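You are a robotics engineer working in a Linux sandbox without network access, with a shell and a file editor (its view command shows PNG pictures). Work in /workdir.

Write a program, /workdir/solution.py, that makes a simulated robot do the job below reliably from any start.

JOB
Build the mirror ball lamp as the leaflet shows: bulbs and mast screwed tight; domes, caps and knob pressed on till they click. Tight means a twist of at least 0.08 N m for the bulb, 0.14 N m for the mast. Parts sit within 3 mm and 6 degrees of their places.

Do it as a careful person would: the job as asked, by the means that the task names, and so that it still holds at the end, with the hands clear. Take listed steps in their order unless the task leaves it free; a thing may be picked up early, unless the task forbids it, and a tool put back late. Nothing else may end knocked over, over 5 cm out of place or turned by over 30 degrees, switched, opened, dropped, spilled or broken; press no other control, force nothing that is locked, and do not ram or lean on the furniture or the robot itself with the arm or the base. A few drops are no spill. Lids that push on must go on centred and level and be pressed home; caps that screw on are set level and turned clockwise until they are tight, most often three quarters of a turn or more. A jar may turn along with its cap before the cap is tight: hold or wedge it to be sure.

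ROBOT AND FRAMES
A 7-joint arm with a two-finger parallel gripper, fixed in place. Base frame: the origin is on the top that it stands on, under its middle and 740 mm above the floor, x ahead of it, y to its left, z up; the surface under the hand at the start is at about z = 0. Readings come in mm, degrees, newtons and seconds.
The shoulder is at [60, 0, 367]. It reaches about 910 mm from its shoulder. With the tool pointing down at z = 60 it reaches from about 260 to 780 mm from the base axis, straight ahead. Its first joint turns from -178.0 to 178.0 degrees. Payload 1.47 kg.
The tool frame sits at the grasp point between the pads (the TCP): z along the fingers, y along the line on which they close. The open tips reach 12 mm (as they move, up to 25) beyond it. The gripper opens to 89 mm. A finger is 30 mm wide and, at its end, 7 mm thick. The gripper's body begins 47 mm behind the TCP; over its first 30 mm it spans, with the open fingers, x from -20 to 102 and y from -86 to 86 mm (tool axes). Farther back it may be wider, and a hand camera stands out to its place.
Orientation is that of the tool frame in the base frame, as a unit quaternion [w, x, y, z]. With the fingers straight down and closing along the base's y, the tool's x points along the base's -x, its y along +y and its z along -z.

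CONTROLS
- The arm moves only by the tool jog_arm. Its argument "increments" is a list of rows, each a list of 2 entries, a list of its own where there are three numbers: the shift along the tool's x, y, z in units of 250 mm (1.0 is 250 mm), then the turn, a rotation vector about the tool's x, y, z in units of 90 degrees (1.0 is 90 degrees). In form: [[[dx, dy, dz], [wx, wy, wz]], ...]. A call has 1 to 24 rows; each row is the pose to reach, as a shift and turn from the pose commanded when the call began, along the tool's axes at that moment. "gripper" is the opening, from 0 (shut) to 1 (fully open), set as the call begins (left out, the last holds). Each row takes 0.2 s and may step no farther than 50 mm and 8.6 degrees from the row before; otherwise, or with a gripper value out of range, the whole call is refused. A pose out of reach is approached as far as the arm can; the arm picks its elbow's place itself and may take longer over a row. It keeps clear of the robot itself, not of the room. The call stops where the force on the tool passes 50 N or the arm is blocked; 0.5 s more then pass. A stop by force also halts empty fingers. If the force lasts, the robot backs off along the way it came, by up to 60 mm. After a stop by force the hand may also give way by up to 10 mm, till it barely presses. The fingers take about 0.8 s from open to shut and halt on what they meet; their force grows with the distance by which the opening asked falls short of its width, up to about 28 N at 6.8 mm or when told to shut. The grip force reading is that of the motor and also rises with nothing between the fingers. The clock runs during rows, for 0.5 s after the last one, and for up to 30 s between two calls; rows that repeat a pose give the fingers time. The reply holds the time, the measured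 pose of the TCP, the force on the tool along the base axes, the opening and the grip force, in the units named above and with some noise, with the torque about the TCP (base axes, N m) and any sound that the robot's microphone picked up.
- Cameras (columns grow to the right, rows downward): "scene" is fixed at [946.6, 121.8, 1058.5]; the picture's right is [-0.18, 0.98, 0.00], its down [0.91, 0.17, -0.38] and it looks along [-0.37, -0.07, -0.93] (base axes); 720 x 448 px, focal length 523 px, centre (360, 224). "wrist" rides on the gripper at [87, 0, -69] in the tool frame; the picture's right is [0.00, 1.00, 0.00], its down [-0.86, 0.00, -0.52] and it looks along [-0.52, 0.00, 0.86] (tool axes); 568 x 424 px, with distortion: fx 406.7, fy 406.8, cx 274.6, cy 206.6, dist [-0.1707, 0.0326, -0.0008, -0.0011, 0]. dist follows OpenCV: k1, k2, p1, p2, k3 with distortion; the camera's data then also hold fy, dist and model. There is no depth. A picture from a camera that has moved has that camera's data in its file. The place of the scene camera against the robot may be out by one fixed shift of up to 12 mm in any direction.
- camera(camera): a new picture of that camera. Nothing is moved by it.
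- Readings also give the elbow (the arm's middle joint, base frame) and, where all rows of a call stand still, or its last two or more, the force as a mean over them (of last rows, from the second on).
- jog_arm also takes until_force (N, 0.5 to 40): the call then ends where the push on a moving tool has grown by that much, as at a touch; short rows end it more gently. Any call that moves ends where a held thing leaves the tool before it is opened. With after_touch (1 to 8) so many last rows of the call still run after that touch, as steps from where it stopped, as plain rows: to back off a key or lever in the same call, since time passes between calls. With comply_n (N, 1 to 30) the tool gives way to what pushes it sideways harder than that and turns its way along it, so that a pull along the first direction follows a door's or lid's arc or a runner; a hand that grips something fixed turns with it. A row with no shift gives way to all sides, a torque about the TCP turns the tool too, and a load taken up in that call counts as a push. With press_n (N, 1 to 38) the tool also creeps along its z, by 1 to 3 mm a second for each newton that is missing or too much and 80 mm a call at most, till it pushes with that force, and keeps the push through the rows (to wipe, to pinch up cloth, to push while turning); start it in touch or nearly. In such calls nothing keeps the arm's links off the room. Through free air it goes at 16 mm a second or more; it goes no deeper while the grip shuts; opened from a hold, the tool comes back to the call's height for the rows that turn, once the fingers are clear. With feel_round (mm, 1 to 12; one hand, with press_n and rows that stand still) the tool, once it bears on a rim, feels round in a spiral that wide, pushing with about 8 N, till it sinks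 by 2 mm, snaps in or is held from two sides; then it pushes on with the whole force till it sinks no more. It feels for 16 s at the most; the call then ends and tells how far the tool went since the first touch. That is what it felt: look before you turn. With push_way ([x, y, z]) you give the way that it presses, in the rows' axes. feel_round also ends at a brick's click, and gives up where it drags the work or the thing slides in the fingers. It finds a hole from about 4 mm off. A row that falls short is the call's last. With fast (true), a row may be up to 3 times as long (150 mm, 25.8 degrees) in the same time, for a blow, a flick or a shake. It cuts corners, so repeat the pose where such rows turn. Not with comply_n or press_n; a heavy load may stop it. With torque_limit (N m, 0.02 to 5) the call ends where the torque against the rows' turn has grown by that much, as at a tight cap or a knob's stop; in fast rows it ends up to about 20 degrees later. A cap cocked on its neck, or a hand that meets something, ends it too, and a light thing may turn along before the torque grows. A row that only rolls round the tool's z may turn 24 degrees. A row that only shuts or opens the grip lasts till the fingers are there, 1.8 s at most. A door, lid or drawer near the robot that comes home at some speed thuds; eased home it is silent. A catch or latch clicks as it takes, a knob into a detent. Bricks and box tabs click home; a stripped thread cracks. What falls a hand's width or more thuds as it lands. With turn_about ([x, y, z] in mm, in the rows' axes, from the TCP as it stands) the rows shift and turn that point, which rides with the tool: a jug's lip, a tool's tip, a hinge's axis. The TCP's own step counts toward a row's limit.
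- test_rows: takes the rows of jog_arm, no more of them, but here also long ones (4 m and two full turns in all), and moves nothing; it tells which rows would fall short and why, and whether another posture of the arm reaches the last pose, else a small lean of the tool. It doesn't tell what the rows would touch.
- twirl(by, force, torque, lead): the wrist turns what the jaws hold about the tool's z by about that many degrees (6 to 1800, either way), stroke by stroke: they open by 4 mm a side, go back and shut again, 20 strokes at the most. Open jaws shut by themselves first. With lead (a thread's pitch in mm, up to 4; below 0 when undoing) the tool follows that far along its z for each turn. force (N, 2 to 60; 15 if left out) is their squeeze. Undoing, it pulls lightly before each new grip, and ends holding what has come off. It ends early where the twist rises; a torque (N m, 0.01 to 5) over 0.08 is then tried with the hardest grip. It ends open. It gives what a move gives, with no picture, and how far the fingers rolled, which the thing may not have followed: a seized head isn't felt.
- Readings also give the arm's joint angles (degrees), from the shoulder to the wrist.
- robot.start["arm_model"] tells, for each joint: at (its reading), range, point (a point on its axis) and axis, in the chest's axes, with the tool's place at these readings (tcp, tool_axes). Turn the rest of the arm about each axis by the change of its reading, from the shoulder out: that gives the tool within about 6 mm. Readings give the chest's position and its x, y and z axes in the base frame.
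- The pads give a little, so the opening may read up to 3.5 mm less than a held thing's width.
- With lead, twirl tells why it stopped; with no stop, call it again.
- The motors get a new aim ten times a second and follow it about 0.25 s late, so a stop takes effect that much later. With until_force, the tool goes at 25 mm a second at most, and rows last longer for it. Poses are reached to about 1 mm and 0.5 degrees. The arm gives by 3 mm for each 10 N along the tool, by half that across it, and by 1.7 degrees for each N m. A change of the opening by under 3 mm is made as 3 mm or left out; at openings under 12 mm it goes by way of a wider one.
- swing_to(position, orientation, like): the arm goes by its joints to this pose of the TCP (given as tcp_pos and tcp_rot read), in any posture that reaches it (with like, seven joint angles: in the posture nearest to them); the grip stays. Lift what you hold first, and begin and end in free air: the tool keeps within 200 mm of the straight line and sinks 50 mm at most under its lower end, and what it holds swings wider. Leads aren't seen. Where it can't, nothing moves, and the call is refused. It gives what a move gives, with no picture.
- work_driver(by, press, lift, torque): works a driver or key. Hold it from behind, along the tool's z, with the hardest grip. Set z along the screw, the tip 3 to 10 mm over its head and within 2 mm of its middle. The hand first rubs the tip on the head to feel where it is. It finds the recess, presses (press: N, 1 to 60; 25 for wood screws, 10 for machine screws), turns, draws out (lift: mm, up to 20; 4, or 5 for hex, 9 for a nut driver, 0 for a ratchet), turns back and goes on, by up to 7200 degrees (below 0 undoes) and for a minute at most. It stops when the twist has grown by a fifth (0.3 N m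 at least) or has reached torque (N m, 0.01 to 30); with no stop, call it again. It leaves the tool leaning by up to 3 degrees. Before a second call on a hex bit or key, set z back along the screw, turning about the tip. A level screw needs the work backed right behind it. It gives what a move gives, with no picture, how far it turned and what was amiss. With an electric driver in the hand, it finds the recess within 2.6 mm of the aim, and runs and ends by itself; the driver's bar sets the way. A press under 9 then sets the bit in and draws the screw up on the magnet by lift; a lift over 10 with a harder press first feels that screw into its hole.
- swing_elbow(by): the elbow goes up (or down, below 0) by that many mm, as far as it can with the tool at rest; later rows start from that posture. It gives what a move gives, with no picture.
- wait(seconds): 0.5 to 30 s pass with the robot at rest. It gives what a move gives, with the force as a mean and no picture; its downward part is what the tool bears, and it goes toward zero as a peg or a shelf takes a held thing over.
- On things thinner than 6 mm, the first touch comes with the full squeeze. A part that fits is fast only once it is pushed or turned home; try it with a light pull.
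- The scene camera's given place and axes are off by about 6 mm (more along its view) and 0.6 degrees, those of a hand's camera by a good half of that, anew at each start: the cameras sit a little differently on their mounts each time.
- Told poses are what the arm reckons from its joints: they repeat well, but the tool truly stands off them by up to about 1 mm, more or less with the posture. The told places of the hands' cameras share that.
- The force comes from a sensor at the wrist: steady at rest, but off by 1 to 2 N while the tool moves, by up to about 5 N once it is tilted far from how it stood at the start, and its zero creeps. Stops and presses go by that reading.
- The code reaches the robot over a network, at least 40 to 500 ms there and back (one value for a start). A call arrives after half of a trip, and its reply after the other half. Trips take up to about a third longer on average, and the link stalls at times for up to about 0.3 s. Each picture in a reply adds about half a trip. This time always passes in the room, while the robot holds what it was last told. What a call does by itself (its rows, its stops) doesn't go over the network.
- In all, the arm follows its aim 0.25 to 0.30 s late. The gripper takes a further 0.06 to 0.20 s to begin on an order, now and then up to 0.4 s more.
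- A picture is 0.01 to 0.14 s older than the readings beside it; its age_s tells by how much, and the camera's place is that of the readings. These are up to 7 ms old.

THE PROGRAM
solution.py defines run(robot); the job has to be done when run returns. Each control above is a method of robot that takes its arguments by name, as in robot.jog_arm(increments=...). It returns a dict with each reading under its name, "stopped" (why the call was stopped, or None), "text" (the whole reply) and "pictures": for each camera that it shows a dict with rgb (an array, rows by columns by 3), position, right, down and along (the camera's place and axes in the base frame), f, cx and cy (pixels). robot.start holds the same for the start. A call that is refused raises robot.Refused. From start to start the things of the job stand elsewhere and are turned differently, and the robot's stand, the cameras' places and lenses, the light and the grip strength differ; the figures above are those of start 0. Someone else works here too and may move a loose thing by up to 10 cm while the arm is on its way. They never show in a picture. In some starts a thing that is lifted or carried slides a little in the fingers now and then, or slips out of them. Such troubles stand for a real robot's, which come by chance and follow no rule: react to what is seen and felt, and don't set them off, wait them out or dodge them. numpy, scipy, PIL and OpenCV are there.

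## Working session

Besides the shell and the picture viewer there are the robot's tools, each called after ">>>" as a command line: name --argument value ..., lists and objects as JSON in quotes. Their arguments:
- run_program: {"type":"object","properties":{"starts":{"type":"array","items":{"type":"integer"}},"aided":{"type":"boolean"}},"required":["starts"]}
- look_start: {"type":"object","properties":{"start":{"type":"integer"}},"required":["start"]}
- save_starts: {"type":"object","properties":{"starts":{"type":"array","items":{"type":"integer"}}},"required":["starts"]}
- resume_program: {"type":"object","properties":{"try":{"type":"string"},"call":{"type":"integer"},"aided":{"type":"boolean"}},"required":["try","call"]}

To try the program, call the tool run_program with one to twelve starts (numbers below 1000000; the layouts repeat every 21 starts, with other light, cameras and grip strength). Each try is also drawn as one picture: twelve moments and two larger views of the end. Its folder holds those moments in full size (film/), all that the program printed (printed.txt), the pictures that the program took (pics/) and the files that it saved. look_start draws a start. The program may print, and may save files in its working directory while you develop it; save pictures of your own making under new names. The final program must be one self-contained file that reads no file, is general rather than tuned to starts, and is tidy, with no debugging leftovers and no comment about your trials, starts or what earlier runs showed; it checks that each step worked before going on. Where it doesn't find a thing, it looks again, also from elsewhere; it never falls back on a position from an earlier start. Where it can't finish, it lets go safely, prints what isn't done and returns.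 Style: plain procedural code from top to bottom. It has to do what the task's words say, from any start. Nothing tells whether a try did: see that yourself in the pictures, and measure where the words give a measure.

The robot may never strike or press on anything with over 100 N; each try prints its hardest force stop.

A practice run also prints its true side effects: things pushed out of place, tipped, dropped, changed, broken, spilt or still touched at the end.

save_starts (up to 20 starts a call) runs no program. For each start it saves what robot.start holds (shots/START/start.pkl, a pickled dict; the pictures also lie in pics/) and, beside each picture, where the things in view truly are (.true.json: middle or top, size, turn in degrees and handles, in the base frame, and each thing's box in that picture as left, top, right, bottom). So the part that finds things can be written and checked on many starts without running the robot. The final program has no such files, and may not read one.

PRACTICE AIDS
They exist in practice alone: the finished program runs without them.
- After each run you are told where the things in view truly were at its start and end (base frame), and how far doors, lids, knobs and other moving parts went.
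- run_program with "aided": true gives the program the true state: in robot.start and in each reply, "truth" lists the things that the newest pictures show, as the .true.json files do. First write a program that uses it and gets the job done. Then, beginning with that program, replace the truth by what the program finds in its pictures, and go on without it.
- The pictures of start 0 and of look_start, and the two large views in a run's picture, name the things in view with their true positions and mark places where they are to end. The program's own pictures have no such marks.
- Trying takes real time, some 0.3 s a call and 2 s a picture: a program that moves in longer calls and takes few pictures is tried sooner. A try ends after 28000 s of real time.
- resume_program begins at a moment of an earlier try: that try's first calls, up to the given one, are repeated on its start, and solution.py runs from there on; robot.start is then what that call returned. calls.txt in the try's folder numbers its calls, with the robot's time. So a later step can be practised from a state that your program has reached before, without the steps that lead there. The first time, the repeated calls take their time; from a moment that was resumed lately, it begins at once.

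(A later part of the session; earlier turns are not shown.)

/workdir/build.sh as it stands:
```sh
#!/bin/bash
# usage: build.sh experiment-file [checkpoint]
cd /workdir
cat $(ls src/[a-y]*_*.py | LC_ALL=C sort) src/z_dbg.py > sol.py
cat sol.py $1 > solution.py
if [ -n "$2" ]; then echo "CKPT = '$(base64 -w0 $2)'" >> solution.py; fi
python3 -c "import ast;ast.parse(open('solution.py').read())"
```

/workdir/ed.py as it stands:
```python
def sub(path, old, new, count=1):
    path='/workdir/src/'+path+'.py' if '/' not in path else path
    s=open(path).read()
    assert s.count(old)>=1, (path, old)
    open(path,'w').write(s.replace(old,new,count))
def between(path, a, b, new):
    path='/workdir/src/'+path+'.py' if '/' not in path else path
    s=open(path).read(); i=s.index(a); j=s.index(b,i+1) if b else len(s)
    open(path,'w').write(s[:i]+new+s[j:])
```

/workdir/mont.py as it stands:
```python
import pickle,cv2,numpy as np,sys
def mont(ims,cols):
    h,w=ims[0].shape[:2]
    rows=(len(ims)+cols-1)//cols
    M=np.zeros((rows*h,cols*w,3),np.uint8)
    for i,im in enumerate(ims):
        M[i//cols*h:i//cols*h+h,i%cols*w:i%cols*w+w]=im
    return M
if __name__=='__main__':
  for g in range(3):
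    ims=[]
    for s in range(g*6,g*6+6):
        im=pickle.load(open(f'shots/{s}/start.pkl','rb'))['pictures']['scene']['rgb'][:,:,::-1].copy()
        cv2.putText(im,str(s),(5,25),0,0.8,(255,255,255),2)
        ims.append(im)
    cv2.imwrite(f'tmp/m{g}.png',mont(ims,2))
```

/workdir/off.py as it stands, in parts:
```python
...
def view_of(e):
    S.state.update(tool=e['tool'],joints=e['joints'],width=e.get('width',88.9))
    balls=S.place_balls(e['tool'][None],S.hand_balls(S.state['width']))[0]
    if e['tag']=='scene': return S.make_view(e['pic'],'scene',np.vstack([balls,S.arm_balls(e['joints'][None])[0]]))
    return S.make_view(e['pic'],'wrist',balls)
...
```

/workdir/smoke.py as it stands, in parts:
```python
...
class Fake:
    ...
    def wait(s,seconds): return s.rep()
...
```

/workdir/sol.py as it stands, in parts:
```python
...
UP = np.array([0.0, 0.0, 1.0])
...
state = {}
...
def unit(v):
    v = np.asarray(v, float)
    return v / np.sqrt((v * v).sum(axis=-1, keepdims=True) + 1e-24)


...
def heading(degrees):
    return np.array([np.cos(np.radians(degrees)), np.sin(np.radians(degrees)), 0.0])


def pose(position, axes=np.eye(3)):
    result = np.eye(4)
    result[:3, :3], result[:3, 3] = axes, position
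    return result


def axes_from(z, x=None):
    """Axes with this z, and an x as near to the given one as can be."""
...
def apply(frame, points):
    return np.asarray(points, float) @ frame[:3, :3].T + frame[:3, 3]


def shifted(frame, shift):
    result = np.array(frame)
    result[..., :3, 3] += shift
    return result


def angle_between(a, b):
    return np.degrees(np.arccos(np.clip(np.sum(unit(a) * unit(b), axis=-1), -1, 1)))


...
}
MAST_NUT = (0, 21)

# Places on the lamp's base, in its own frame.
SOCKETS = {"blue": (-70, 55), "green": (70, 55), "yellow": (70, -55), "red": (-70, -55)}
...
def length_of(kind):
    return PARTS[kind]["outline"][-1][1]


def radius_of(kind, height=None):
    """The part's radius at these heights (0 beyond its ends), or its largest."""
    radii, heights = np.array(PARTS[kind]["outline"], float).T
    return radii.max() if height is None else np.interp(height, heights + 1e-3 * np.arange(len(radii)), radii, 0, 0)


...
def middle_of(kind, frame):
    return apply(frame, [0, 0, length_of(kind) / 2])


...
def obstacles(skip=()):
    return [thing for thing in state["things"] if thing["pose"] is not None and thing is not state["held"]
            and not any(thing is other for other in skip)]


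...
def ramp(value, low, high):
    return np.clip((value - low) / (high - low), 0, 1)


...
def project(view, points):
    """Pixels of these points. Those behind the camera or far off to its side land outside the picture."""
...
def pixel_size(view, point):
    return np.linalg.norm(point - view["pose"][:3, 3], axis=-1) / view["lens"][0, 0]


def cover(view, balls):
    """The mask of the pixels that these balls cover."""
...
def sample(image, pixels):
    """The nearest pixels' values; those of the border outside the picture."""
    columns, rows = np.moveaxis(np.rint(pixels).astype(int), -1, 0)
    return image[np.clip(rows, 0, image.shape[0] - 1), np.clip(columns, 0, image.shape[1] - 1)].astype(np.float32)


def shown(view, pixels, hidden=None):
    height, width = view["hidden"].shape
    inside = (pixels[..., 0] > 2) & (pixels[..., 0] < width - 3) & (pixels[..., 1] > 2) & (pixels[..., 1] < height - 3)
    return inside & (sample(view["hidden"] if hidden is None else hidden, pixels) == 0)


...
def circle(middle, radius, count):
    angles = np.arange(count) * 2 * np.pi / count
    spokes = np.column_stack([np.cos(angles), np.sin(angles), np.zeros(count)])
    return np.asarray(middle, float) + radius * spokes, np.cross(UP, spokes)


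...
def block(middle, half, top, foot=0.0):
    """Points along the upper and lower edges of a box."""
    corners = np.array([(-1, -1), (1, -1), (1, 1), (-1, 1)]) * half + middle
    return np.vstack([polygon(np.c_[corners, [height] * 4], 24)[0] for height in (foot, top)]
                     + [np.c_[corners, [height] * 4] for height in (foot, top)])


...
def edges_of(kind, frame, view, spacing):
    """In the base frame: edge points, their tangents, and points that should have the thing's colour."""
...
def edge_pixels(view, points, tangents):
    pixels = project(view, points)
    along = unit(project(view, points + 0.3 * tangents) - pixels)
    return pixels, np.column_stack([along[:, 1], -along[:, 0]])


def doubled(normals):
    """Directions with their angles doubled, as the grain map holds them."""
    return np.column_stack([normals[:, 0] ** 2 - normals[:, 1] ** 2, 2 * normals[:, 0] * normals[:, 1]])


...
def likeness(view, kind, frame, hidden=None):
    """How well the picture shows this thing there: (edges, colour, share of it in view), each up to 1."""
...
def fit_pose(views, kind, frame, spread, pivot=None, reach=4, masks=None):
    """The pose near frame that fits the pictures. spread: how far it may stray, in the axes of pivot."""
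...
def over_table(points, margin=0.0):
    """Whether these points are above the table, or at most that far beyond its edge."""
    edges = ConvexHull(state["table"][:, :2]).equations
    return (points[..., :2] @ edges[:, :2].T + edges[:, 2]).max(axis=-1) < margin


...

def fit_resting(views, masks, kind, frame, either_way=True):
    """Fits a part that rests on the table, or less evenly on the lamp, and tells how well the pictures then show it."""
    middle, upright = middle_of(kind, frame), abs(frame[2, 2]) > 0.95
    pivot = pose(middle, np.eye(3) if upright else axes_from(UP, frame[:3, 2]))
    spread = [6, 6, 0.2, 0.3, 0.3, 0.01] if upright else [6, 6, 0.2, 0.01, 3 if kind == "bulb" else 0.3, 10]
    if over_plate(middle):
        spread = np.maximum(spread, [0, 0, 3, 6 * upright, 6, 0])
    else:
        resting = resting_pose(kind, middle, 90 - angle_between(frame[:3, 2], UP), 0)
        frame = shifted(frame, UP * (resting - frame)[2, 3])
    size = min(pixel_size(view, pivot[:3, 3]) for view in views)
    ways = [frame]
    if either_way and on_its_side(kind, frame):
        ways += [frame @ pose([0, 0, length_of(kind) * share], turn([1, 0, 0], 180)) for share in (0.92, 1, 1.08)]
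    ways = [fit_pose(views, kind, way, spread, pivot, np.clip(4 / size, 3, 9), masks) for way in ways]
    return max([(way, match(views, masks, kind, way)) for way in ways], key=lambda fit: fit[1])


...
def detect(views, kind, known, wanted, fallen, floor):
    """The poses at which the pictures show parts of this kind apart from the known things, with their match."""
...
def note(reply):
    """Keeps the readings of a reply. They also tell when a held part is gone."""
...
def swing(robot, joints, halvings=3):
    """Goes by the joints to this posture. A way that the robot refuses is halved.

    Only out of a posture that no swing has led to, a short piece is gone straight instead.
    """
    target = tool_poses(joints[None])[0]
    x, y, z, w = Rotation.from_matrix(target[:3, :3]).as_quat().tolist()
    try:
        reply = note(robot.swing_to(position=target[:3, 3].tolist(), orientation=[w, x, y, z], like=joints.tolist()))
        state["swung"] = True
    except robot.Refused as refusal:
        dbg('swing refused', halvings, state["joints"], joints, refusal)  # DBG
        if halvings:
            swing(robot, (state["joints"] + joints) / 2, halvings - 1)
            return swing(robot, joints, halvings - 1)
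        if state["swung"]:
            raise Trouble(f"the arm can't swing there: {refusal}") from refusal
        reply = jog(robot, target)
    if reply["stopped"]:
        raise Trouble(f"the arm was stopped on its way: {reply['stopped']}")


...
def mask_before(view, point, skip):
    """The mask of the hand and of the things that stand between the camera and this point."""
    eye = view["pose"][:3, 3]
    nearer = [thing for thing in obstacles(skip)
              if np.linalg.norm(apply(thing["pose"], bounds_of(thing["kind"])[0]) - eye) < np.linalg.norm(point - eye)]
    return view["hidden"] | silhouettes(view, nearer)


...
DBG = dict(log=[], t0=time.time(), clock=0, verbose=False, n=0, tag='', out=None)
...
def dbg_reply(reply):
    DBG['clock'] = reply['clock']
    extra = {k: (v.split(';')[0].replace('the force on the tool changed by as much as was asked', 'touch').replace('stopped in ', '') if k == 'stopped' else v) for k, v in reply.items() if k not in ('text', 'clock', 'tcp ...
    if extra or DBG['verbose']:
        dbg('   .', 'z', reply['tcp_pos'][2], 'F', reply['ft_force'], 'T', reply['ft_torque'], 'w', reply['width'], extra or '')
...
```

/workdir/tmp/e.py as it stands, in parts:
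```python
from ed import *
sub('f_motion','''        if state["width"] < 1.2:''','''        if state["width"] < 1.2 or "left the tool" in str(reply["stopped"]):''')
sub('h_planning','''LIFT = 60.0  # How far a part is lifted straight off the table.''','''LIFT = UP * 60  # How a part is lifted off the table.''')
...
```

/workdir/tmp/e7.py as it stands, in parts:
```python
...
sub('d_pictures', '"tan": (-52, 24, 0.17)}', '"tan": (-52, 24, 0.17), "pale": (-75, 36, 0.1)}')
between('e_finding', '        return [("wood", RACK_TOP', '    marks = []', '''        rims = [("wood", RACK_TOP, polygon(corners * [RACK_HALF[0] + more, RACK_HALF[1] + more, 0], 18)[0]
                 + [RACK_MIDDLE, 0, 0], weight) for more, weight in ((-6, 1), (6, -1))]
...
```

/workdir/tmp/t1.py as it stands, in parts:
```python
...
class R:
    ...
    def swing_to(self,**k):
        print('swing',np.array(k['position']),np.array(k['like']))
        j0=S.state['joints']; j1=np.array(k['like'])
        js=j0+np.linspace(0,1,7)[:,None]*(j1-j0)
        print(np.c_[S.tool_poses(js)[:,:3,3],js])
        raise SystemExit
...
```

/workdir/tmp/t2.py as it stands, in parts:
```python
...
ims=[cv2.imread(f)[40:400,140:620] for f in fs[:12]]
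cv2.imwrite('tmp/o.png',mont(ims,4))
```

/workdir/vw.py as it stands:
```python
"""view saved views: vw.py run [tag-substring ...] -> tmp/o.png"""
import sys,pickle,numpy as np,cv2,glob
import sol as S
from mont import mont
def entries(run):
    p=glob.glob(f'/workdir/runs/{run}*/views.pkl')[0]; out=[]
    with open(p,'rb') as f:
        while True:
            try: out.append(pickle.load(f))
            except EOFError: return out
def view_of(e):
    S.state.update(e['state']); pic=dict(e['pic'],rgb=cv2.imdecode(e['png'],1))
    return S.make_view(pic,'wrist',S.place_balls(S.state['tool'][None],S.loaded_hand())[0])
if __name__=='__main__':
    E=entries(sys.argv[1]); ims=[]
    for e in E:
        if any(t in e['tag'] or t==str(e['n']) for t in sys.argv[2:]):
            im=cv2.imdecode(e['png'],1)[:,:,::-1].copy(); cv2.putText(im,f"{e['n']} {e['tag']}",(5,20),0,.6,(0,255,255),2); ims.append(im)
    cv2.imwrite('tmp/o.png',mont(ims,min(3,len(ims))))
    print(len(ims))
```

```bash
cd /workdir && cp -r src bak/src_030 && cat > tmp/e1.py <<'EOF'
from ed import *
sub('f_motion', '''        reply = note(robot.swing_to(position=target[:3, 3].tolist(), orientation=[w, x, y, z], like=joints.tolist()))
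        state["swung"] = True
''', '''        reply = robot.swing_to(position=target[:3, 3].tolist(), orientation=[w, x, y, z], like=joints.tolist())
        if reply["stopped"]:  # A sudden stop leaves the arm swaying.
            dbg_reply(reply)  # DBG
            reply = dict(robot.wait(seconds=1.5), stopped=reply["stopped"])
        state["swung"] = True
        note(reply)
''')
sub('e_finding', '''def fit_resting(views, masks, kind, frame, either_way=True):
    """Fits a part that rests on the table, or less evenly on the lamp, and tells how well the pictures then show it."""
''', '''def ball_axis(views, masks, frame):
    """The axis of the ball, which may rest at any slope.

    The joints between its mirrors run round the axis and along it; at the end with the stem no table shows.
    """
    middle, radius = apply(frame, UP * BALL_MIDDLE), radius_of("ball")
    heights, yaws = np.linspace(1, -1, 1400), 137.508 * np.arange(1400)
    ways = np.array([heading(yaw) * np.sqrt(1 - height ** 2) + UP * height for yaw, height in zip(yaws, heights)])
    axes, scores = ways[heights > 0], 0
    for view, hidden in zip(views, masks):
        facing = ways[(ways @ unit(view["pose"][:3, 3] - middle) > 0.5) & shown(view, project(view, middle + radius * ways), hidden)]
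        spots = np.tile(facing, (len(axes), 1))
        round_it = np.cross(np.repeat(axes, len(facing), axis=0), spots)
        for tangents in (round_it, np.cross(round_it, spots)):
            pixels, normals = edge_pixels(view, middle + radius * spots, tangents)
            agree = ramp((sample(view["grain"], pixels) * doubled(normals)).sum(axis=1), 0.4, 1)
            scores += agree.reshape(len(axes), len(facing)).sum(axis=1)
    DBG['ball'] = (np.sort(scores)[[-1, 350]], axes[scores.argmax()])  # DBG
    ends = np.outer([1, -1], unit((scores > 0.97 * scores.max()) @ (axes * np.sign(axes @ axes[scores.argmax()])[:, None])))
    stems = 0.1 * ends @ frame[:3, 2] - 9 * (ends[:, 2] < -0.7)
    for view, hidden in zip(views, masks):
        pixels = project(view, middle + ends * (length_of("ball") - BALL_MIDDLE - 3))
        free = shown(view, pixels, hidden | cover(view, np.array([[*middle, radius]])))
        stems += free * (1 - 2 * sample(view["colours"]["table"], pixels))
    DBG['stems'] = stems  # DBG
    return UP if ends[stems.argmax(), 2] > 0.97 else ends[stems.argmax()]


def fit_resting(views, masks, kind, frame, either_way=True):
    """Fits a part that rests on the table, or less evenly on the lamp, and tells how well the pictures then show it."""
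    if kind == "ball":
        frame = pose(apply(frame, UP * BALL_MIDDLE), axes_from(ball_axis(views, masks, frame))) @ pose(-UP * BALL_MIDDLE)
''')
sub('b_parts', 'MAST_NUT = (0, 21)\n', 'MAST_NUT = (0, 21)\nBALL_MIDDLE = 38.0\n')
EOF
PYTHONPATH=.:$PYTHONPATH python3 tmp/e1.py && ./build.sh empty.py && cat > t_ball.py <<'EOF'
"""ball orientation on recorded views: t_ball.py RUN n1,n2 ..."""
import sys,time,numpy as np,cv2
import sol as S, vw
from mont import mont
np.set_printoptions(precision=2,suppress=True,linewidth=200)
E={e['n']:e for e in vw.entries(sys.argv[1])}; ims=[]
for grp in sys.argv[2:]:
    es=[E[int(n)] for n in grp.split(',')]
    views=[vw.view_of(e) for e in es]
    ball=[t for t in S.state['things'] if t['kind']=='ball'][0]
    t0=time.time()
    if len(es)==1:
        hidden=S.mask_before(views[0],S.middle_of('ball',ball['pose']),[ball])
        found=[S.fit_resting(views,[hidden],'ball',ball['pose'],False)]
    else:
        found=S.detect(views,'ball',S.obstacles([ball]),lambda s:S.over_table(s,25),True,0.0)
    f,s=found[0]
    print(grp,'score %.2f'%s,'centre',S.apply(f,S.UP*38),'rise %.0f yaw %.0f'%(90-S.angle_between(f[:3,2],S.UP),np.degrees(np.arctan2(f[1,2],f[0,2]))),S.DBG['ball'][0],S.DBG['stems'],'t %.1f'%(time.time()-t0))
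    for e,v in zip(es,views):
        im=cv2.imdecode(e['png'],1)[:,:,::-1].copy()
        for p in S.project(v,S.edges_of('ball',f,v,1.5)[0]): cv2.circle(im,(round(p[0]),round(p[1])),1,(0,255,0),-1)
        c=np.rint(S.project(v,S.apply(f,S.UP*40))).astype(int); r=int(62/S.pixel_size(v,f[:3,3]))
        im=cv2.resize(cv2.getRectSubPix(im,(2*r,2*r),(float(c[0]),float(c[1]))),(260,260))
        cv2.putText(im,str(e['n']),(5,20),0,.6,(0,255,255),2); ims.append(im)
cv2.imwrite('tmp/o.png',mont(ims,6))
EOF
PYTHONPATH=.:$PYTHONPATH python3 t_ball.py 030_start110 669 677,679 681,683 686 697 705,707 710 721,723 726 734,736 739 750,752 755 766,768 771 779,781
```

```text
669 score 0.60 centre [772.01 381.34  38.  ] rise 90 yaw 178 [121.56  71.52] [ 0.1 -9.1] t 0.2
677,679 score 0.60 centre [706.9  452.87  39.  ] rise -27 yaw 129 [0.98 0.76] [ 0.95 -9.95] t 3.2
681,683 score 0.68 centre [707.23 451.37  39.34] rise -32 yaw 133 [221.47 134.52] [-0.95  0.95] t 2.4
686 score 0.51 centre [707.54 452.35  39.01] rise -27 yaw 135 [124.81  72.87] [-0.08  1.08] t 0.1
697 score 0.52 centre [707.27 452.61  39.  ] rise -27 yaw 135 [126.2   73.69] [-0.08  1.08] t 0.1
705,707 score 0.67 centre [679.98 572.2   38.87] rise -26 yaw -75 [55.44 22.8 ] [ 0.95 -0.95] t 2.1
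710 score 0.61 centre [679.63 573.65  39.21] rise -30 yaw -75 [124.25  68.77] [-0.1  1.1] t 0.1
721,723 score 0.62 centre [677.01 580.14  38.9 ] rise -26 yaw -63 [209.05 124.9 ] [-0.96  1.96] t 2.1
726 score 0.47 centre [676.51 580.44  38.92] rise -26 yaw -64 [109.8   61.48] [-0.1  1.1] t 0.1
734,736 score 0.62 centre [705.21 587.96  39.07] rise -28 yaw -94 [201.41 118.21] [-1.95  1.95] t 2.0
739 score 0.52 centre [703.43 586.57  39.19] rise -29 yaw -95 [100.31  58.13] [-0.1  0.8] t 0.1
750,752 score 0.68 centre [711.26 592.6   39.21] rise -30 yaw -92 [7.57 5.9 ] [0.97 1.03] t 2.0
755 score 0.55 centre [711.29 593.85  38.94] rise -26 yaw -94 [117.3   68.41] [-0.1  1.1] t 0.1
766,768 score 0.68 centre [709.28 597.    39.22] rise -30 yaw -91 [143.02  71.32] [ 1.95 -1.95] t 2.4
771 score 0.50 centre [708.22 598.16  39.39] rise -32 yaw -91 [114.3   64.77] [-0.1   0.32] t 0.2
779,781 score 0.70 centre [715.91 602.43  39.01] rise -27 yaw -98 [201.12 118.12] [-1.95  0.95] t 2.2
```

View /workdir/tmp/o.png

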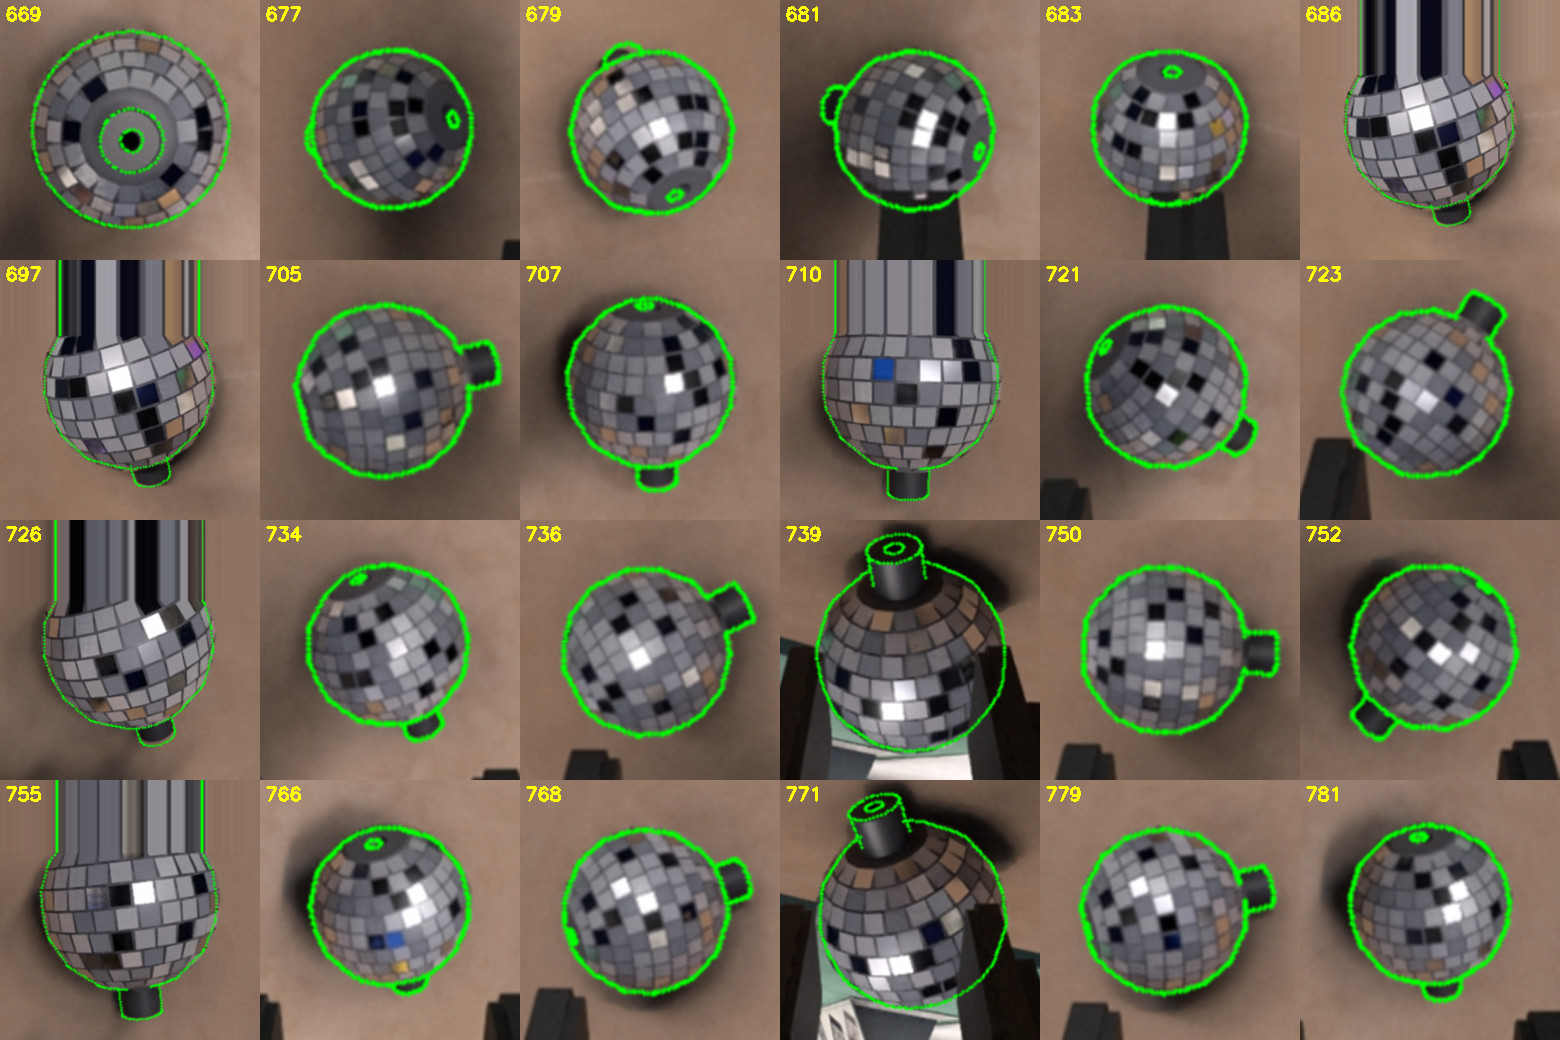

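```bash
cd /workdir && PYTHONPATH=.:$PYTHONPATH python3 t_ball.py 030_start115 725 736,738 741 743,745 750,752 757,759 773,775 778 788,790 796,798 800,802 837,839 842 857; cat t_sv.py | head -50; cat > tmp/t3.py <<'EOF'
import glob,os,numpy as np
import sol as S, vw
np.set_printoptions(precision=2,suppress=True,linewidth=200)
for d in sorted(glob.glob('runs/02[3-8]_*')+glob.glob('runs/030_*')):
    if not os.path.exists(d+'/views.pkl'): continue
    es=[e for e in vw.entries(os.path.basename(d)) if e['tag']=='pre ball'][:1]
    for e in es:
        v=vw.view_of(e)
        ball=[t for t in S.state['things'] if t['kind']=='ball'][0]
        hidden=S.mask_before(v,S.middle_of('ball',ball['pose']),[ball])
        f,s=S.fit_resting([v],[hidden],'ball',ball['pose'],False)
        print(d,e['n'],'%.2f'%s,'raw tilt %.1f'%S.angle_between(S.DBG['ball'][1],S.UP),'final %.1f'%S.angle_between(f[:3,2],S.UP),S.DBG['ball'][0])
EOF
PYTHONPATH=.:$PYTHONPATH python3 tmp/t3.py
```

```text
725 score 0.67 centre [ 520.15 -436.     38.  ] rise 90 yaw -129 [91.59 57.  ] [ 0.1 -9.1] t 0.2
736,738 score 0.66 centre [ 481.37 -459.71   39.25] rise 55 yaw 168 [150.9   97.53] [ 0.01 -9.01] t 1.9
741 score 0.30 centre [ 480.18 -462.76   39.31] rise 55 yaw 159 [88.68 48.46] [ 0.95 -8.95] t 0.1
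743,745 score 0.60 centre [ 481.46 -460.81   39.31] rise 55 yaw 166 [46.32 22.08] [-0.01 -9.99] t 1.7
750,752 score 0.58 centre [ 479.63 -460.67   39.48] rise 59 yaw 165 [45.82 22.02] [-0.04 -9.96] t 1.7
757,759 score 0.62 centre [ 480.58 -461.14   39.31] rise 55 yaw 165 [46.09 22.12] [ -0. -10.] t 1.6
773,775 score 0.66 centre [ 479.96 -460.19   39.35] rise 56 yaw 162 [53.21 24.88] [-0.05 -9.95] t 1.7
778 score 0.36 centre [ 480.33 -458.77   39.27] rise 54 yaw 162 [98.66 58.47] [-0.09 -8.91] t 0.1
788,790 score 0.67 centre [ 480.89 -458.93   39.32] rise 56 yaw 163 [171.2  106.14] [ 1.09 -9.09] t 1.8
796,798 score 0.67 centre [ 480.78 -459.06   39.3 ] rise 55 yaw 163 [153.4   97.97] [ 1.08 -9.08] t 1.7
800,802 score 0.65 centre [ 480.4  -459.82   39.31] rise 55 yaw 163 [38.06 17.98] [-0.02 -9.98] t 1.7
837,839 score 0.64 centre [ 476.44 -463.28   39.36] rise 56 yaw 147 [157.23 103.49] [-0.05 -8.95] t 1.6
842 score 0.56 centre [ 477.02 -463.01   39.32] rise 56 yaw 147 [88.16 54.78] [-0.05 -8.95] t 0.1
857 score 0.26 centre [ 476.59 -460.18   39.37] rise 56 yaw 147 [74.67 41.39] [ 0.01 -9.01] t 0.1
import sys
from vw import *
run=sys.argv[1]; E=[e for e in entries(run) if e['n']<=int(sys.argv[2])]
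ims=[cv2.resize(cv2.imread(p),(426,265)) for p in sorted(glob.glob(f'runs/{run}/pics/*scene.png'))[:2]]
ims=[np.pad(i,((0,53),(0,0),(0,0))) for i in ims]
for e in E:
    im=cv2.resize(cv2.imdecode(e['png'],1)[:,:,::-1],(426,318),interpolation=cv2.INTER_AREA); cv2.putText(im,str(e['n']),(5,20),0,.6,(0,255,255),2); ims.append(im)
cv2.imwrite('tmp/o.png',mont(ims,4))
runs/023_start43 722 0.58 raw tilt 0.0 final 0.1 [125.73  77.2 ]
runs/023_start45 728 0.57 raw tilt 0.0 final 0.0 [83.97 45.88]
runs/023_start47 1033 0.60 raw tilt 0.0 final 0.1 [108.42  66.73]
runs/026_start65 623 0.59 raw tilt 0.0 final 0.1 [100.96  59.92]
runs/026_start69 664 0.64 raw tilt 3.1 final 0.1 [102.6   63.45]
runs/026_start71 585 0.65 raw tilt 0.0 final 0.1 [89.75 56.97]
runs/026_start72 594 0.61 raw tilt 0.0 final 0.2 [84.54 55.81]
runs/027_start74 647 0.61 raw tilt 3.1 final 0.2 [107.86  61.4 ]
runs/027_start75 638 0.60 raw tilt 0.0 final 0.1 [116.12  68.32]
runs/027_start77 614 0.64 raw tilt 5.3 final 0.1 [90.03 54.4 ]
runs/027_start84 707 0.67 raw tilt 6.9 final 0.2 [106.86  69.7 ]
runs/027_start93 592 0.63 raw tilt 6.1 final 0.2 [96.06 60.83]
runs/028_start79 567 0.61 raw tilt 0.0 final 0.0 [116.62  69.95]
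runs/028_start80 669 0.67 raw tilt 0.0 final 0.1 [117.83  71.32]
runs/028_start81 785 0.66 raw tilt 0.0 final 0.1 [116.36  72.92]
runs/028_start83 619 0.67 raw tilt 0.0 final 0.2 [109.26  66.24]
runs/028_start88 629 0.68 raw tilt 0.0 final 0.1 [119.68  76.4 ]
runs/030_start103 619 0.64 raw tilt 0.0 final 0.1 [106.81  67.85]
runs/030_start106 687 0.61 raw tilt 0.0 final 0.1 [109.06  64.64]
runs/030_start110 669 0.60 raw tilt 0.0 final 0.2 [121.56  71.52]
runs/030_start115 725 0.67 raw tilt 0.0 final 0.1 [91.59 57.  ]
runs/030_start121 660 0.61 raw tilt 0.0 final 0.0 [82.83 52.65]
runs/030_start91 625 0.70 raw tilt 0.0 final 0.1 [106.9   65.63]
runs/030_start97 819 0.35 raw tilt 0.0 final 0.1 [72.37 44.21]
```

```bash
cd /workdir && cat > tmp/t3.py <<'EOF'
import glob,os,numpy as np
import sol as S, vw
np.set_printoptions(precision=2,suppress=True,linewidth=200)
rng=np.random.default_rng(0)
for d,ns in (('030_start115',(725,741,778,842,857)),('030_start110',(669,686,739)),('030_start97',(819,826,833)),('030_start91',(625,))):
    for e in [e for e in vw.entries(d) if e['n'] in ns]:
        v=vw.view_of(e)
        ball=[t for t in S.state['things'] if t['kind']=='ball'][0]
        hidden=S.mask_before(v,S.middle_of('ball',ball['pose']),[ball])
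        f0,s=S.fit_resting([v],[hidden],'ball',ball['pose'],False)
        true=np.array(S.likeness(v,'ball',f0,hidden))
        out=[]
        for dist in (10,20,35,50,70,90):
            r=[S.fit_resting([v],[hidden],'ball',S.shifted(f0,S.heading(y)*dist),False) for y in range(0,360,60)]
            out.append(max([s for f,s in r if np.linalg.norm(S.apply(f,S.UP*38)-S.apply(f0,S.UP*38))>4] or [0]))
        print(d,e['n'],'%.2f'%s,true,np.array(out))
EOF
PYTHONPATH=.:$PYTHONPATH python3 tmp/t3.py; PYTHONPATH=.:$PYTHONPATH python3 vw.py 030_start97 819 826 833 271 268 266 408 409 410 411 412 413 ; grep -n "" runs/030_start97/dbg.txt | awk -F'[:|]' '$2>=250 && $2<=300 || $2>=395 && $2<=470' | cut -c1-170
```

```text
030_start115 725 0.67 [0.67 0.86 1.  ] [0.3  0.2  0.1  0.12 0.07 0.03]
030_start115 741 0.30 [0.56 0.57 0.62] [0.26 0.24 0.2  0.21 0.15 0.19]
030_start115 778 0.36 [0.64 0.95 0.53] [0.19 0.14 0.06 0.09 0.08 0.05]
030_start115 842 0.56 [0.68 0.95 0.7 ] [0.27 0.21 0.09 0.07 0.09 0.04]
030_start115 857 0.26 [0.57 0.53 0.57] [0.29 0.22 0.16 0.1  0.23 0.18]
030_start110 669 0.60 [0.6 0.9 1. ] [0.32 0.17 0.12 0.08 0.08 0.01]
030_start110 686 0.51 [0.67 0.73 0.69] [0.27 0.17 0.11 0.12 0.08 0.05]
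030_start110 739 0.52 [0.72 0.54 0.79] [0.38 0.33 0.36 0.36 0.31 0.22]
030_start97 819 0.35 [0.63 0.35 1.  ] [0.21 0.13 0.09 0.06 0.05 0.06]
030_start97 826 0.38 [0.62 0.42 1.  ] [0.25 0.13 0.06 0.07 0.07 0.11]
030_start97 833 0.43 [0.56 0.56 1.  ] [0.25 0.1  0.09 0.06 0.06 0.04]
030_start91 625 0.70 [0.72 0.78 1.  ] [0.24 0.18 0.09 0.1  0.1  0.06]
5
137:250|552 grip bulb 25.2 expected 25.6 F [-0.1,0.2,0.4]
138:251|554 carry 1.5
139:255|562 lamp [0.46,-0.27,-0.24] edges 0.86 share 0.37 1
140:255|562 held bulb foot [0.1,-0.16,0.6] turn 0.02 [0.59,0.47,0.27,0.23,0.42,0.51,0.32,0.54] err -
141:259|569    . z 116.4 F [0.1,-1.1,1.6] T [0.12,0.07,-0.04] w 25.2 {'stopped': 'row 7: touch'}
142:259|569 down [69.6,55.0,64.8] [-0.1,-0.4,1.4]
143:260|571    . z 116.5 F [0.1,-1.0,1.3] T [0.11,0.09,-0.05] w 25.2 {'stopped': 'row 3: touch'}
144:260|571 down [69.9,55.1,64.8] [-0.1,-0.3,1.1]
145:261|582    . z 110.8 F [0.6,-0.6,1.7] T [0.13,0.07,-0.05] w 25.6 {'stopped': 'row 8: it sank and bears again,or is held from two sides','the tool went since the first
146:261|582 felt [73.3,53.7,59.2] [0.4,0.1,1.5]
147:262|583    . z 110.8 F [0.2,-1.2,1.9] T [0.13,0.09,-0.06] w 25.6 {'stopped': 'row 3: touch'}
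148:262|583 down [73.4,53.8,59.2] [0.0,-0.5,1.7]
149:267|590 lamp [-0.34,0.06,0.36] edges 0.94 share 0.38 1
150:267|590 seated bulb [-0.36,-0.75,0.25] [0.21,0.66,1.0] err -
151:269|594 lamp [0.32,-0.31,0.11] edges 0.94 share 0.5 1
152:269|594 seated bulb [-0.14,-0.25,0.04] [0.2,0.84,1.0] err -
153:271|600 lamp [-0.07,0.54,-0.33] edges 0.97 share 0.44 1
154:271|600 seated bulb [-0.38,0.14,0.07] [0.2,0.73,1.0] err -
155:271|600 TROUBLE the bulb is not seen in its place
156:271|600 checkpoint trouble
157:272|600 lamp [-0.03,-0.0,-0.08] edges 0.97 share 0.45 1
158:272|600 seated bulb [0.89,-0.47,-0.32] [0.28,0.69,1.0] err -
159:274|605 lamp [-0.43,-0.09,0.2] edges 0.94 share 0.44 1
160:274|605 seated bulb [0.01,0.75,-0.17] [0.16,0.82,1.0] err -
161:276|608 lamp [0.33,-0.52,-0.01] edges 0.94 share 0.51 1
162:276|608 seated bulb [0.05,0.48,-0.11] [0.14,0.83,1.0] err -
163:277|608 lamp [-0.06,-0.04,-0.1] edges 0.93 share 0.51 1
164:277|608 seated bulb [0.04,-0.46,0.09] [0.19,0.83,1.0] err -
165:279|612 lamp [-0.23,0.4,0.37] edges 0.98 share 0.44 1
166:279|612 seated bulb [-0.18,0.18,0.04] [0.18,0.73,1.0] err -
167:281|617 lamp [0.28,0.23,0.06] edges 0.97 share 0.46 1
168:281|617 seated bulb [-0.31,0.19,0.06] [0.2,0.7,1.0] err -
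169:285|622 assign bulb []
170:287|624 lamp [-0.04,0.13,0.25] edges 0.97 share 0.65 1
171:291|632 assign bulb [0.7,0.41]
172:291|632 ===== bulb NONE 533.8
173:291|632 rearrange c5.3/sl90/tilt1/o14 (0,0,14,57.8,0.0)
174:294|665 refit bulb [0.76,-0.72,-0.27] turn 0.81 score 0.79 of 0.7 err -
218:399|947 lamp [0.29,-0.42,-0.5] edges 0.98 share 0.25 1
219:399|947 seated bulb [-0.14,0.18,-0.2] [0.62,0.97,1.0] err -
220:402|1020    . z 100.7 F [-0.2,-0.7,0.9] T [0.11,-0.02,-0.01] w 38.0 {'stopped': 'the twist at the wrist rose to the torque asked for','fingers rolled': 903.0,'strokes
221:402|1020 twirled 7.3
222:404|1022 lamp [-0.17,0.05,0.18] edges 0.96 share 0.4 1
223:404|1022 seated bulb [0.21,0.2,0.08] [0.71,0.66,1.0] err -
224:404|1022 checkpoint before 10 bulb
225:404|1022 ===== bulb NONE 533.8
226:404|1022 rearrange c10.6/sl-110/tilt21/o5 (0,0,5,np.float64(25.6),0.0)
227:408|1039 refit bulb [0.21,-0.03,-0.09] turn 0.84 score 0.76 of 0.75 err -
228:412|1047    . z 39.8 F [-0.4,-0.3,1.7] T [0.03,-0.01,-0.03] w 30.0 {'stopped': 'row 6: touch'}
229:413|1049 TROUBLE the fingers met something on their way to the part
230:413|1049 checkpoint trouble
231:417|1054 assign bulb [0.8,0.29]
232:417|1054 ===== bulb NONE 533.8
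233:417|1054 rearrange c9.1/sl90/tilt30/o14 (8,0,14,57.8,0.0)
234:420|1070 refit bulb [-0.63,0.43,0.33] turn 1.4 score 0.82 of 0.75 err -
235:422|1076    . z 37.7 F [-0.5,0.8,1.1] T [-0.1,-0.04,0.0] w 71.6 {'stopped': 'row 7: touch'}
236:423|1078 TROUBLE the fingers met something on their way to the part
237:423|1078 checkpoint trouble
238:427|1082 assign bulb [0.84,0.29]
239:427|1082 ===== bulb NONE 533.7
240:427|1082 rearrange c12.7/sl90/tilt20/o5 (10,0,5,np.float64(25.6),0.0)
241:430|1106 refit bulb [-0.3,-0.29,-0.38] turn 1.2 score 0.89 of 0.75 err -
242:433|1113    . z 43.8 F [-0.2,0.6,1.5] T [-0.08,-0.01,-0.01] w 30.4 {'stopped': 'row 6: touch'}
243:434|1115 TROUBLE the fingers met something on their way to the part
244:434|1115 checkpoint trouble
245:438|1120 assign bulb [0.79,0.27]
246:438|1120 ===== bulb NONE 533.9
247:438|1120 rearrange c9.5/sl90/tilt30/o14 (8,0,14,57.8,0.0)
248:441|1141 refit bulb [-0.4,-1.3,0.3] turn 3.7 score 0.71 of 0.75 err -
249:443|1146    . z 39.3 F [-0.2,0.3,1.5] T [-0.1,-0.02,-0.01] w 71.2 {'stopped': 'row 6: touch'}
250:444|1148 TROUBLE the fingers met something on their way to the part
251:444|1148 checkpoint trouble
252:448|1154 assign bulb [0.83,0.3]
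253:448|1154 ===== bulb NONE 533.4
254:448|1154 rearrange c14.1/sl90/tilt50/o5 (8,0,5,57.8,0.0)
255:451|1180 refit bulb [-0.16,-0.37,-0.1] turn 0.51 score 0.91 of 0.75 err -
256:453|1186    . z 40.3 F [-0.4,0.2,0.7] T [-0.12,-0.05,-0.04] w 62.4 {'stopped': 'row 6: touch'}
257:454|1188 TROUBLE the fingers met something on their way to the part
258:454|1188 checkpoint trouble
259:458|1193 assign bulb [0.76,0.28]
260:458|1193 ===== bulb NONE 533.7
261:458|1193 rearrange c12.7/sl110/tilt21/o5 (-10,0,5,np.float64(25.6),0.08633272052271002)
262:461|1217 refit bulb [0.17,0.16,-0.16] turn 0.84 score 0.79 of 0.75 err -
263:468|1228 grip bulb 26.0 expected 25.6 F [0.1,-0.2,0.8]
264:469|1230 carry 0.97
```

```bash
cd /workdir && PYTHONPATH=.:$PYTHONPATH python3 vw.py 030_start97 255 267 291 408 420 430 441 451 461
```

```text
9
```

View /workdir/tmp/o.png

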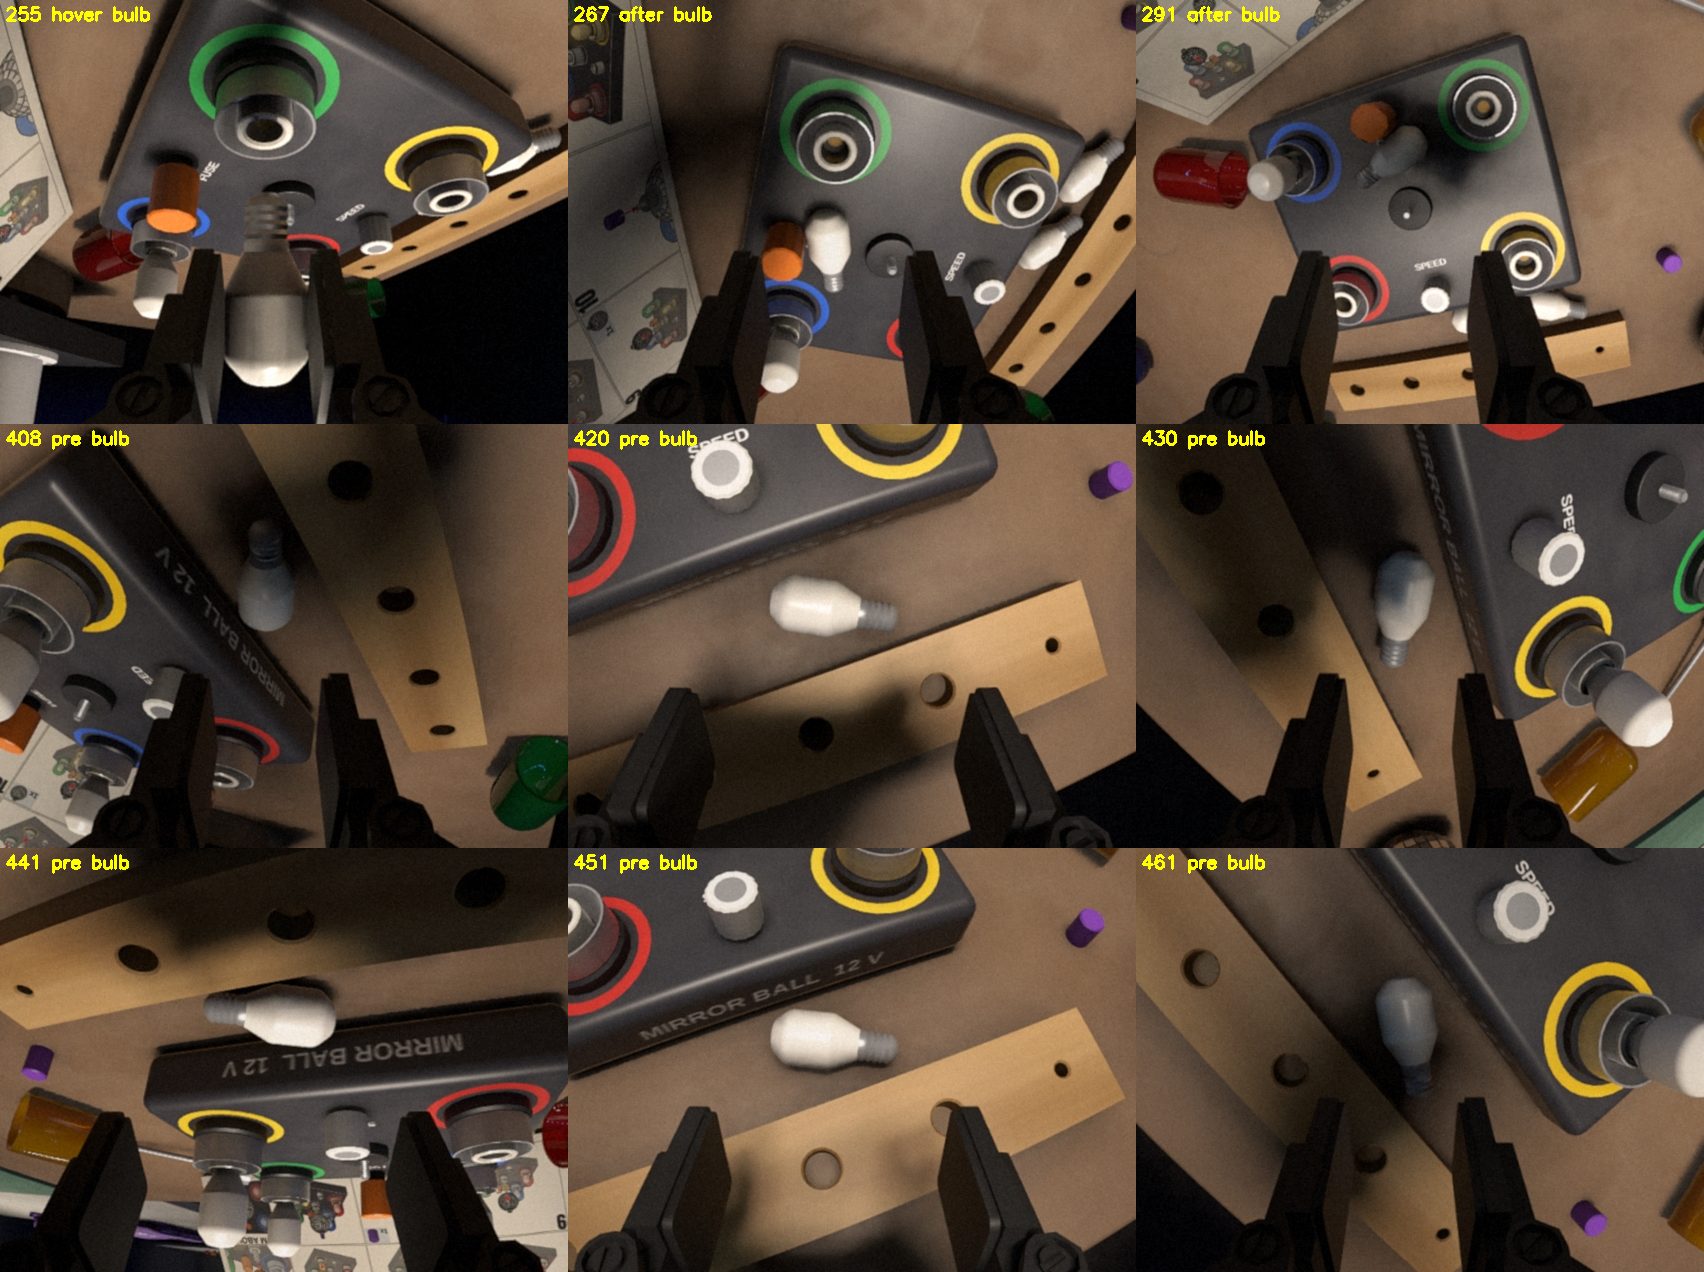

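```bash
cd /workdir && grep -n "rack\|big" runs/030_start97/dbg.txt | cut -c1-150; cat > tmp/t3.py <<'EOF'
import glob,os,numpy as np,cv2
import sol as S, vw
from mont import mont
np.set_printoptions(precision=2,suppress=True,linewidth=200)
ims=[]
for e in [e for e in vw.entries('030_start97') if e['n'] in (408,420,430,441,451,461)]:
    v=vw.view_of(e)
    rack=S.state['rack']['pose']
    hidden=S.mask_before(v,rack[:3,3],[S.state['rack']])
    f=S.fit_pose([v],'rack',rack,[3,3,.7,.1,.1,1],S.pose(S.apply(rack,[-117,0,0])),9,[v['hidden']])
    print(e['n'],S.apply(rack,[-117.5,0,0]),np.degrees(np.arctan2(rack[1,0],rack[0,0])),S.apply(f,[-117.5,0,0]),np.degrees(np.arctan2(f[1,0],f[0,0])),S.likeness(v,'rack',rack),S.likeness(v,'rack',f))
    im=cv2.imdecode(e['png'],1)[:,:,::-1].copy()
    for p in S.project(v,S.edges_of('rack',rack,v,1.5)[0]): cv2.circle(im,(round(p[0]),round(p[1])),1,(0,255,0),-1)
    for p in S.project(v,S.apply(S.state['lamp']['pose'],S.block((0,0),S.PLATE_HALF,S.PLATE_TOP))): cv2.circle(im,(round(p[0]),round(p[1])),2,(0,0,255),-1)
    ims.append(im)
cv2.imwrite('tmp/o.png',mont(ims,3))
EOF
PYTHONPATH=.:$PYTHONPATH python3 tmp/t3.py
```

```text
1:26|38 big lamp [421.4,136.0] 0.61 0.75
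2:26|38 big leaflet [334.9,284.5] 0.58 0.83
3:34|59 big leaflet [334.8,284.6] 0.72 0.84
4:34|59 big rack [629.9,98.8] 0.8 1.4
19:37|94 rack [0.45,-0.41,0.32] [0.83,0.69,0.54]
408 [547.15  15.38  -1.23] 44.917167735894196 [548.08  15.85  -0.03] 44.91283594926466 (np.float64(0.8120856820195018), np.float32(0.58498615), 0.8455497382198953) (np.float64(0.8211276193611642), np.float32(0.59336007), 0.8429319371727748)
420 [547.15  15.38  -1.23] 44.917167735894196 [546.82  15.85  -0.04] 44.874617686794004 (np.float64(0.7928126247607791), np.float32(0.65432024), 0.6570680628272252) (np.float64(0.8985110047256017), np.float32(0.6630783), 0.6570680628272252)
430 [547.15  15.38  -1.23] 44.917167735894196 [547.01  15.35  -0.57] 44.76470298068087 (np.float64(0.8129327444669705), np.float32(0.71357226), 0.5445026178010471) (np.float64(0.857761205071309), np.float32(0.7134842), 0.5445026178010471)
441 [547.15  15.38  -1.23] 44.917167735894196 [548.53  15.86  -0.48] 44.9029128340954 (np.float64(0.5854512509031596), np.float32(0.62266666), 0.6308900523560209) (np.float64(0.6847863089974694), np.float32(0.6169791), 0.6308900523560209)
451 [547.15  15.38  -1.23] 44.917167735894196 [547.62  15.36   0.26] 44.75947708354921 (np.float64(0.7323624799005078), np.float32(0.83115816), 0.5261780104712042) (np.float64(0.9405288766647358), np.float32(0.84622216), 0.5209424083769634)
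461 [547.15  15.38  -1.23] 44.917167735894196 [548.48  15.87  -1.25] 44.388792636772045 (np.float64(0.4428923577664614), np.float32(0.5832348), 0.6230366492146597) (np.float64(0.7927870426819097), np.float32(0.6130622), 0.6204188481675392)
```

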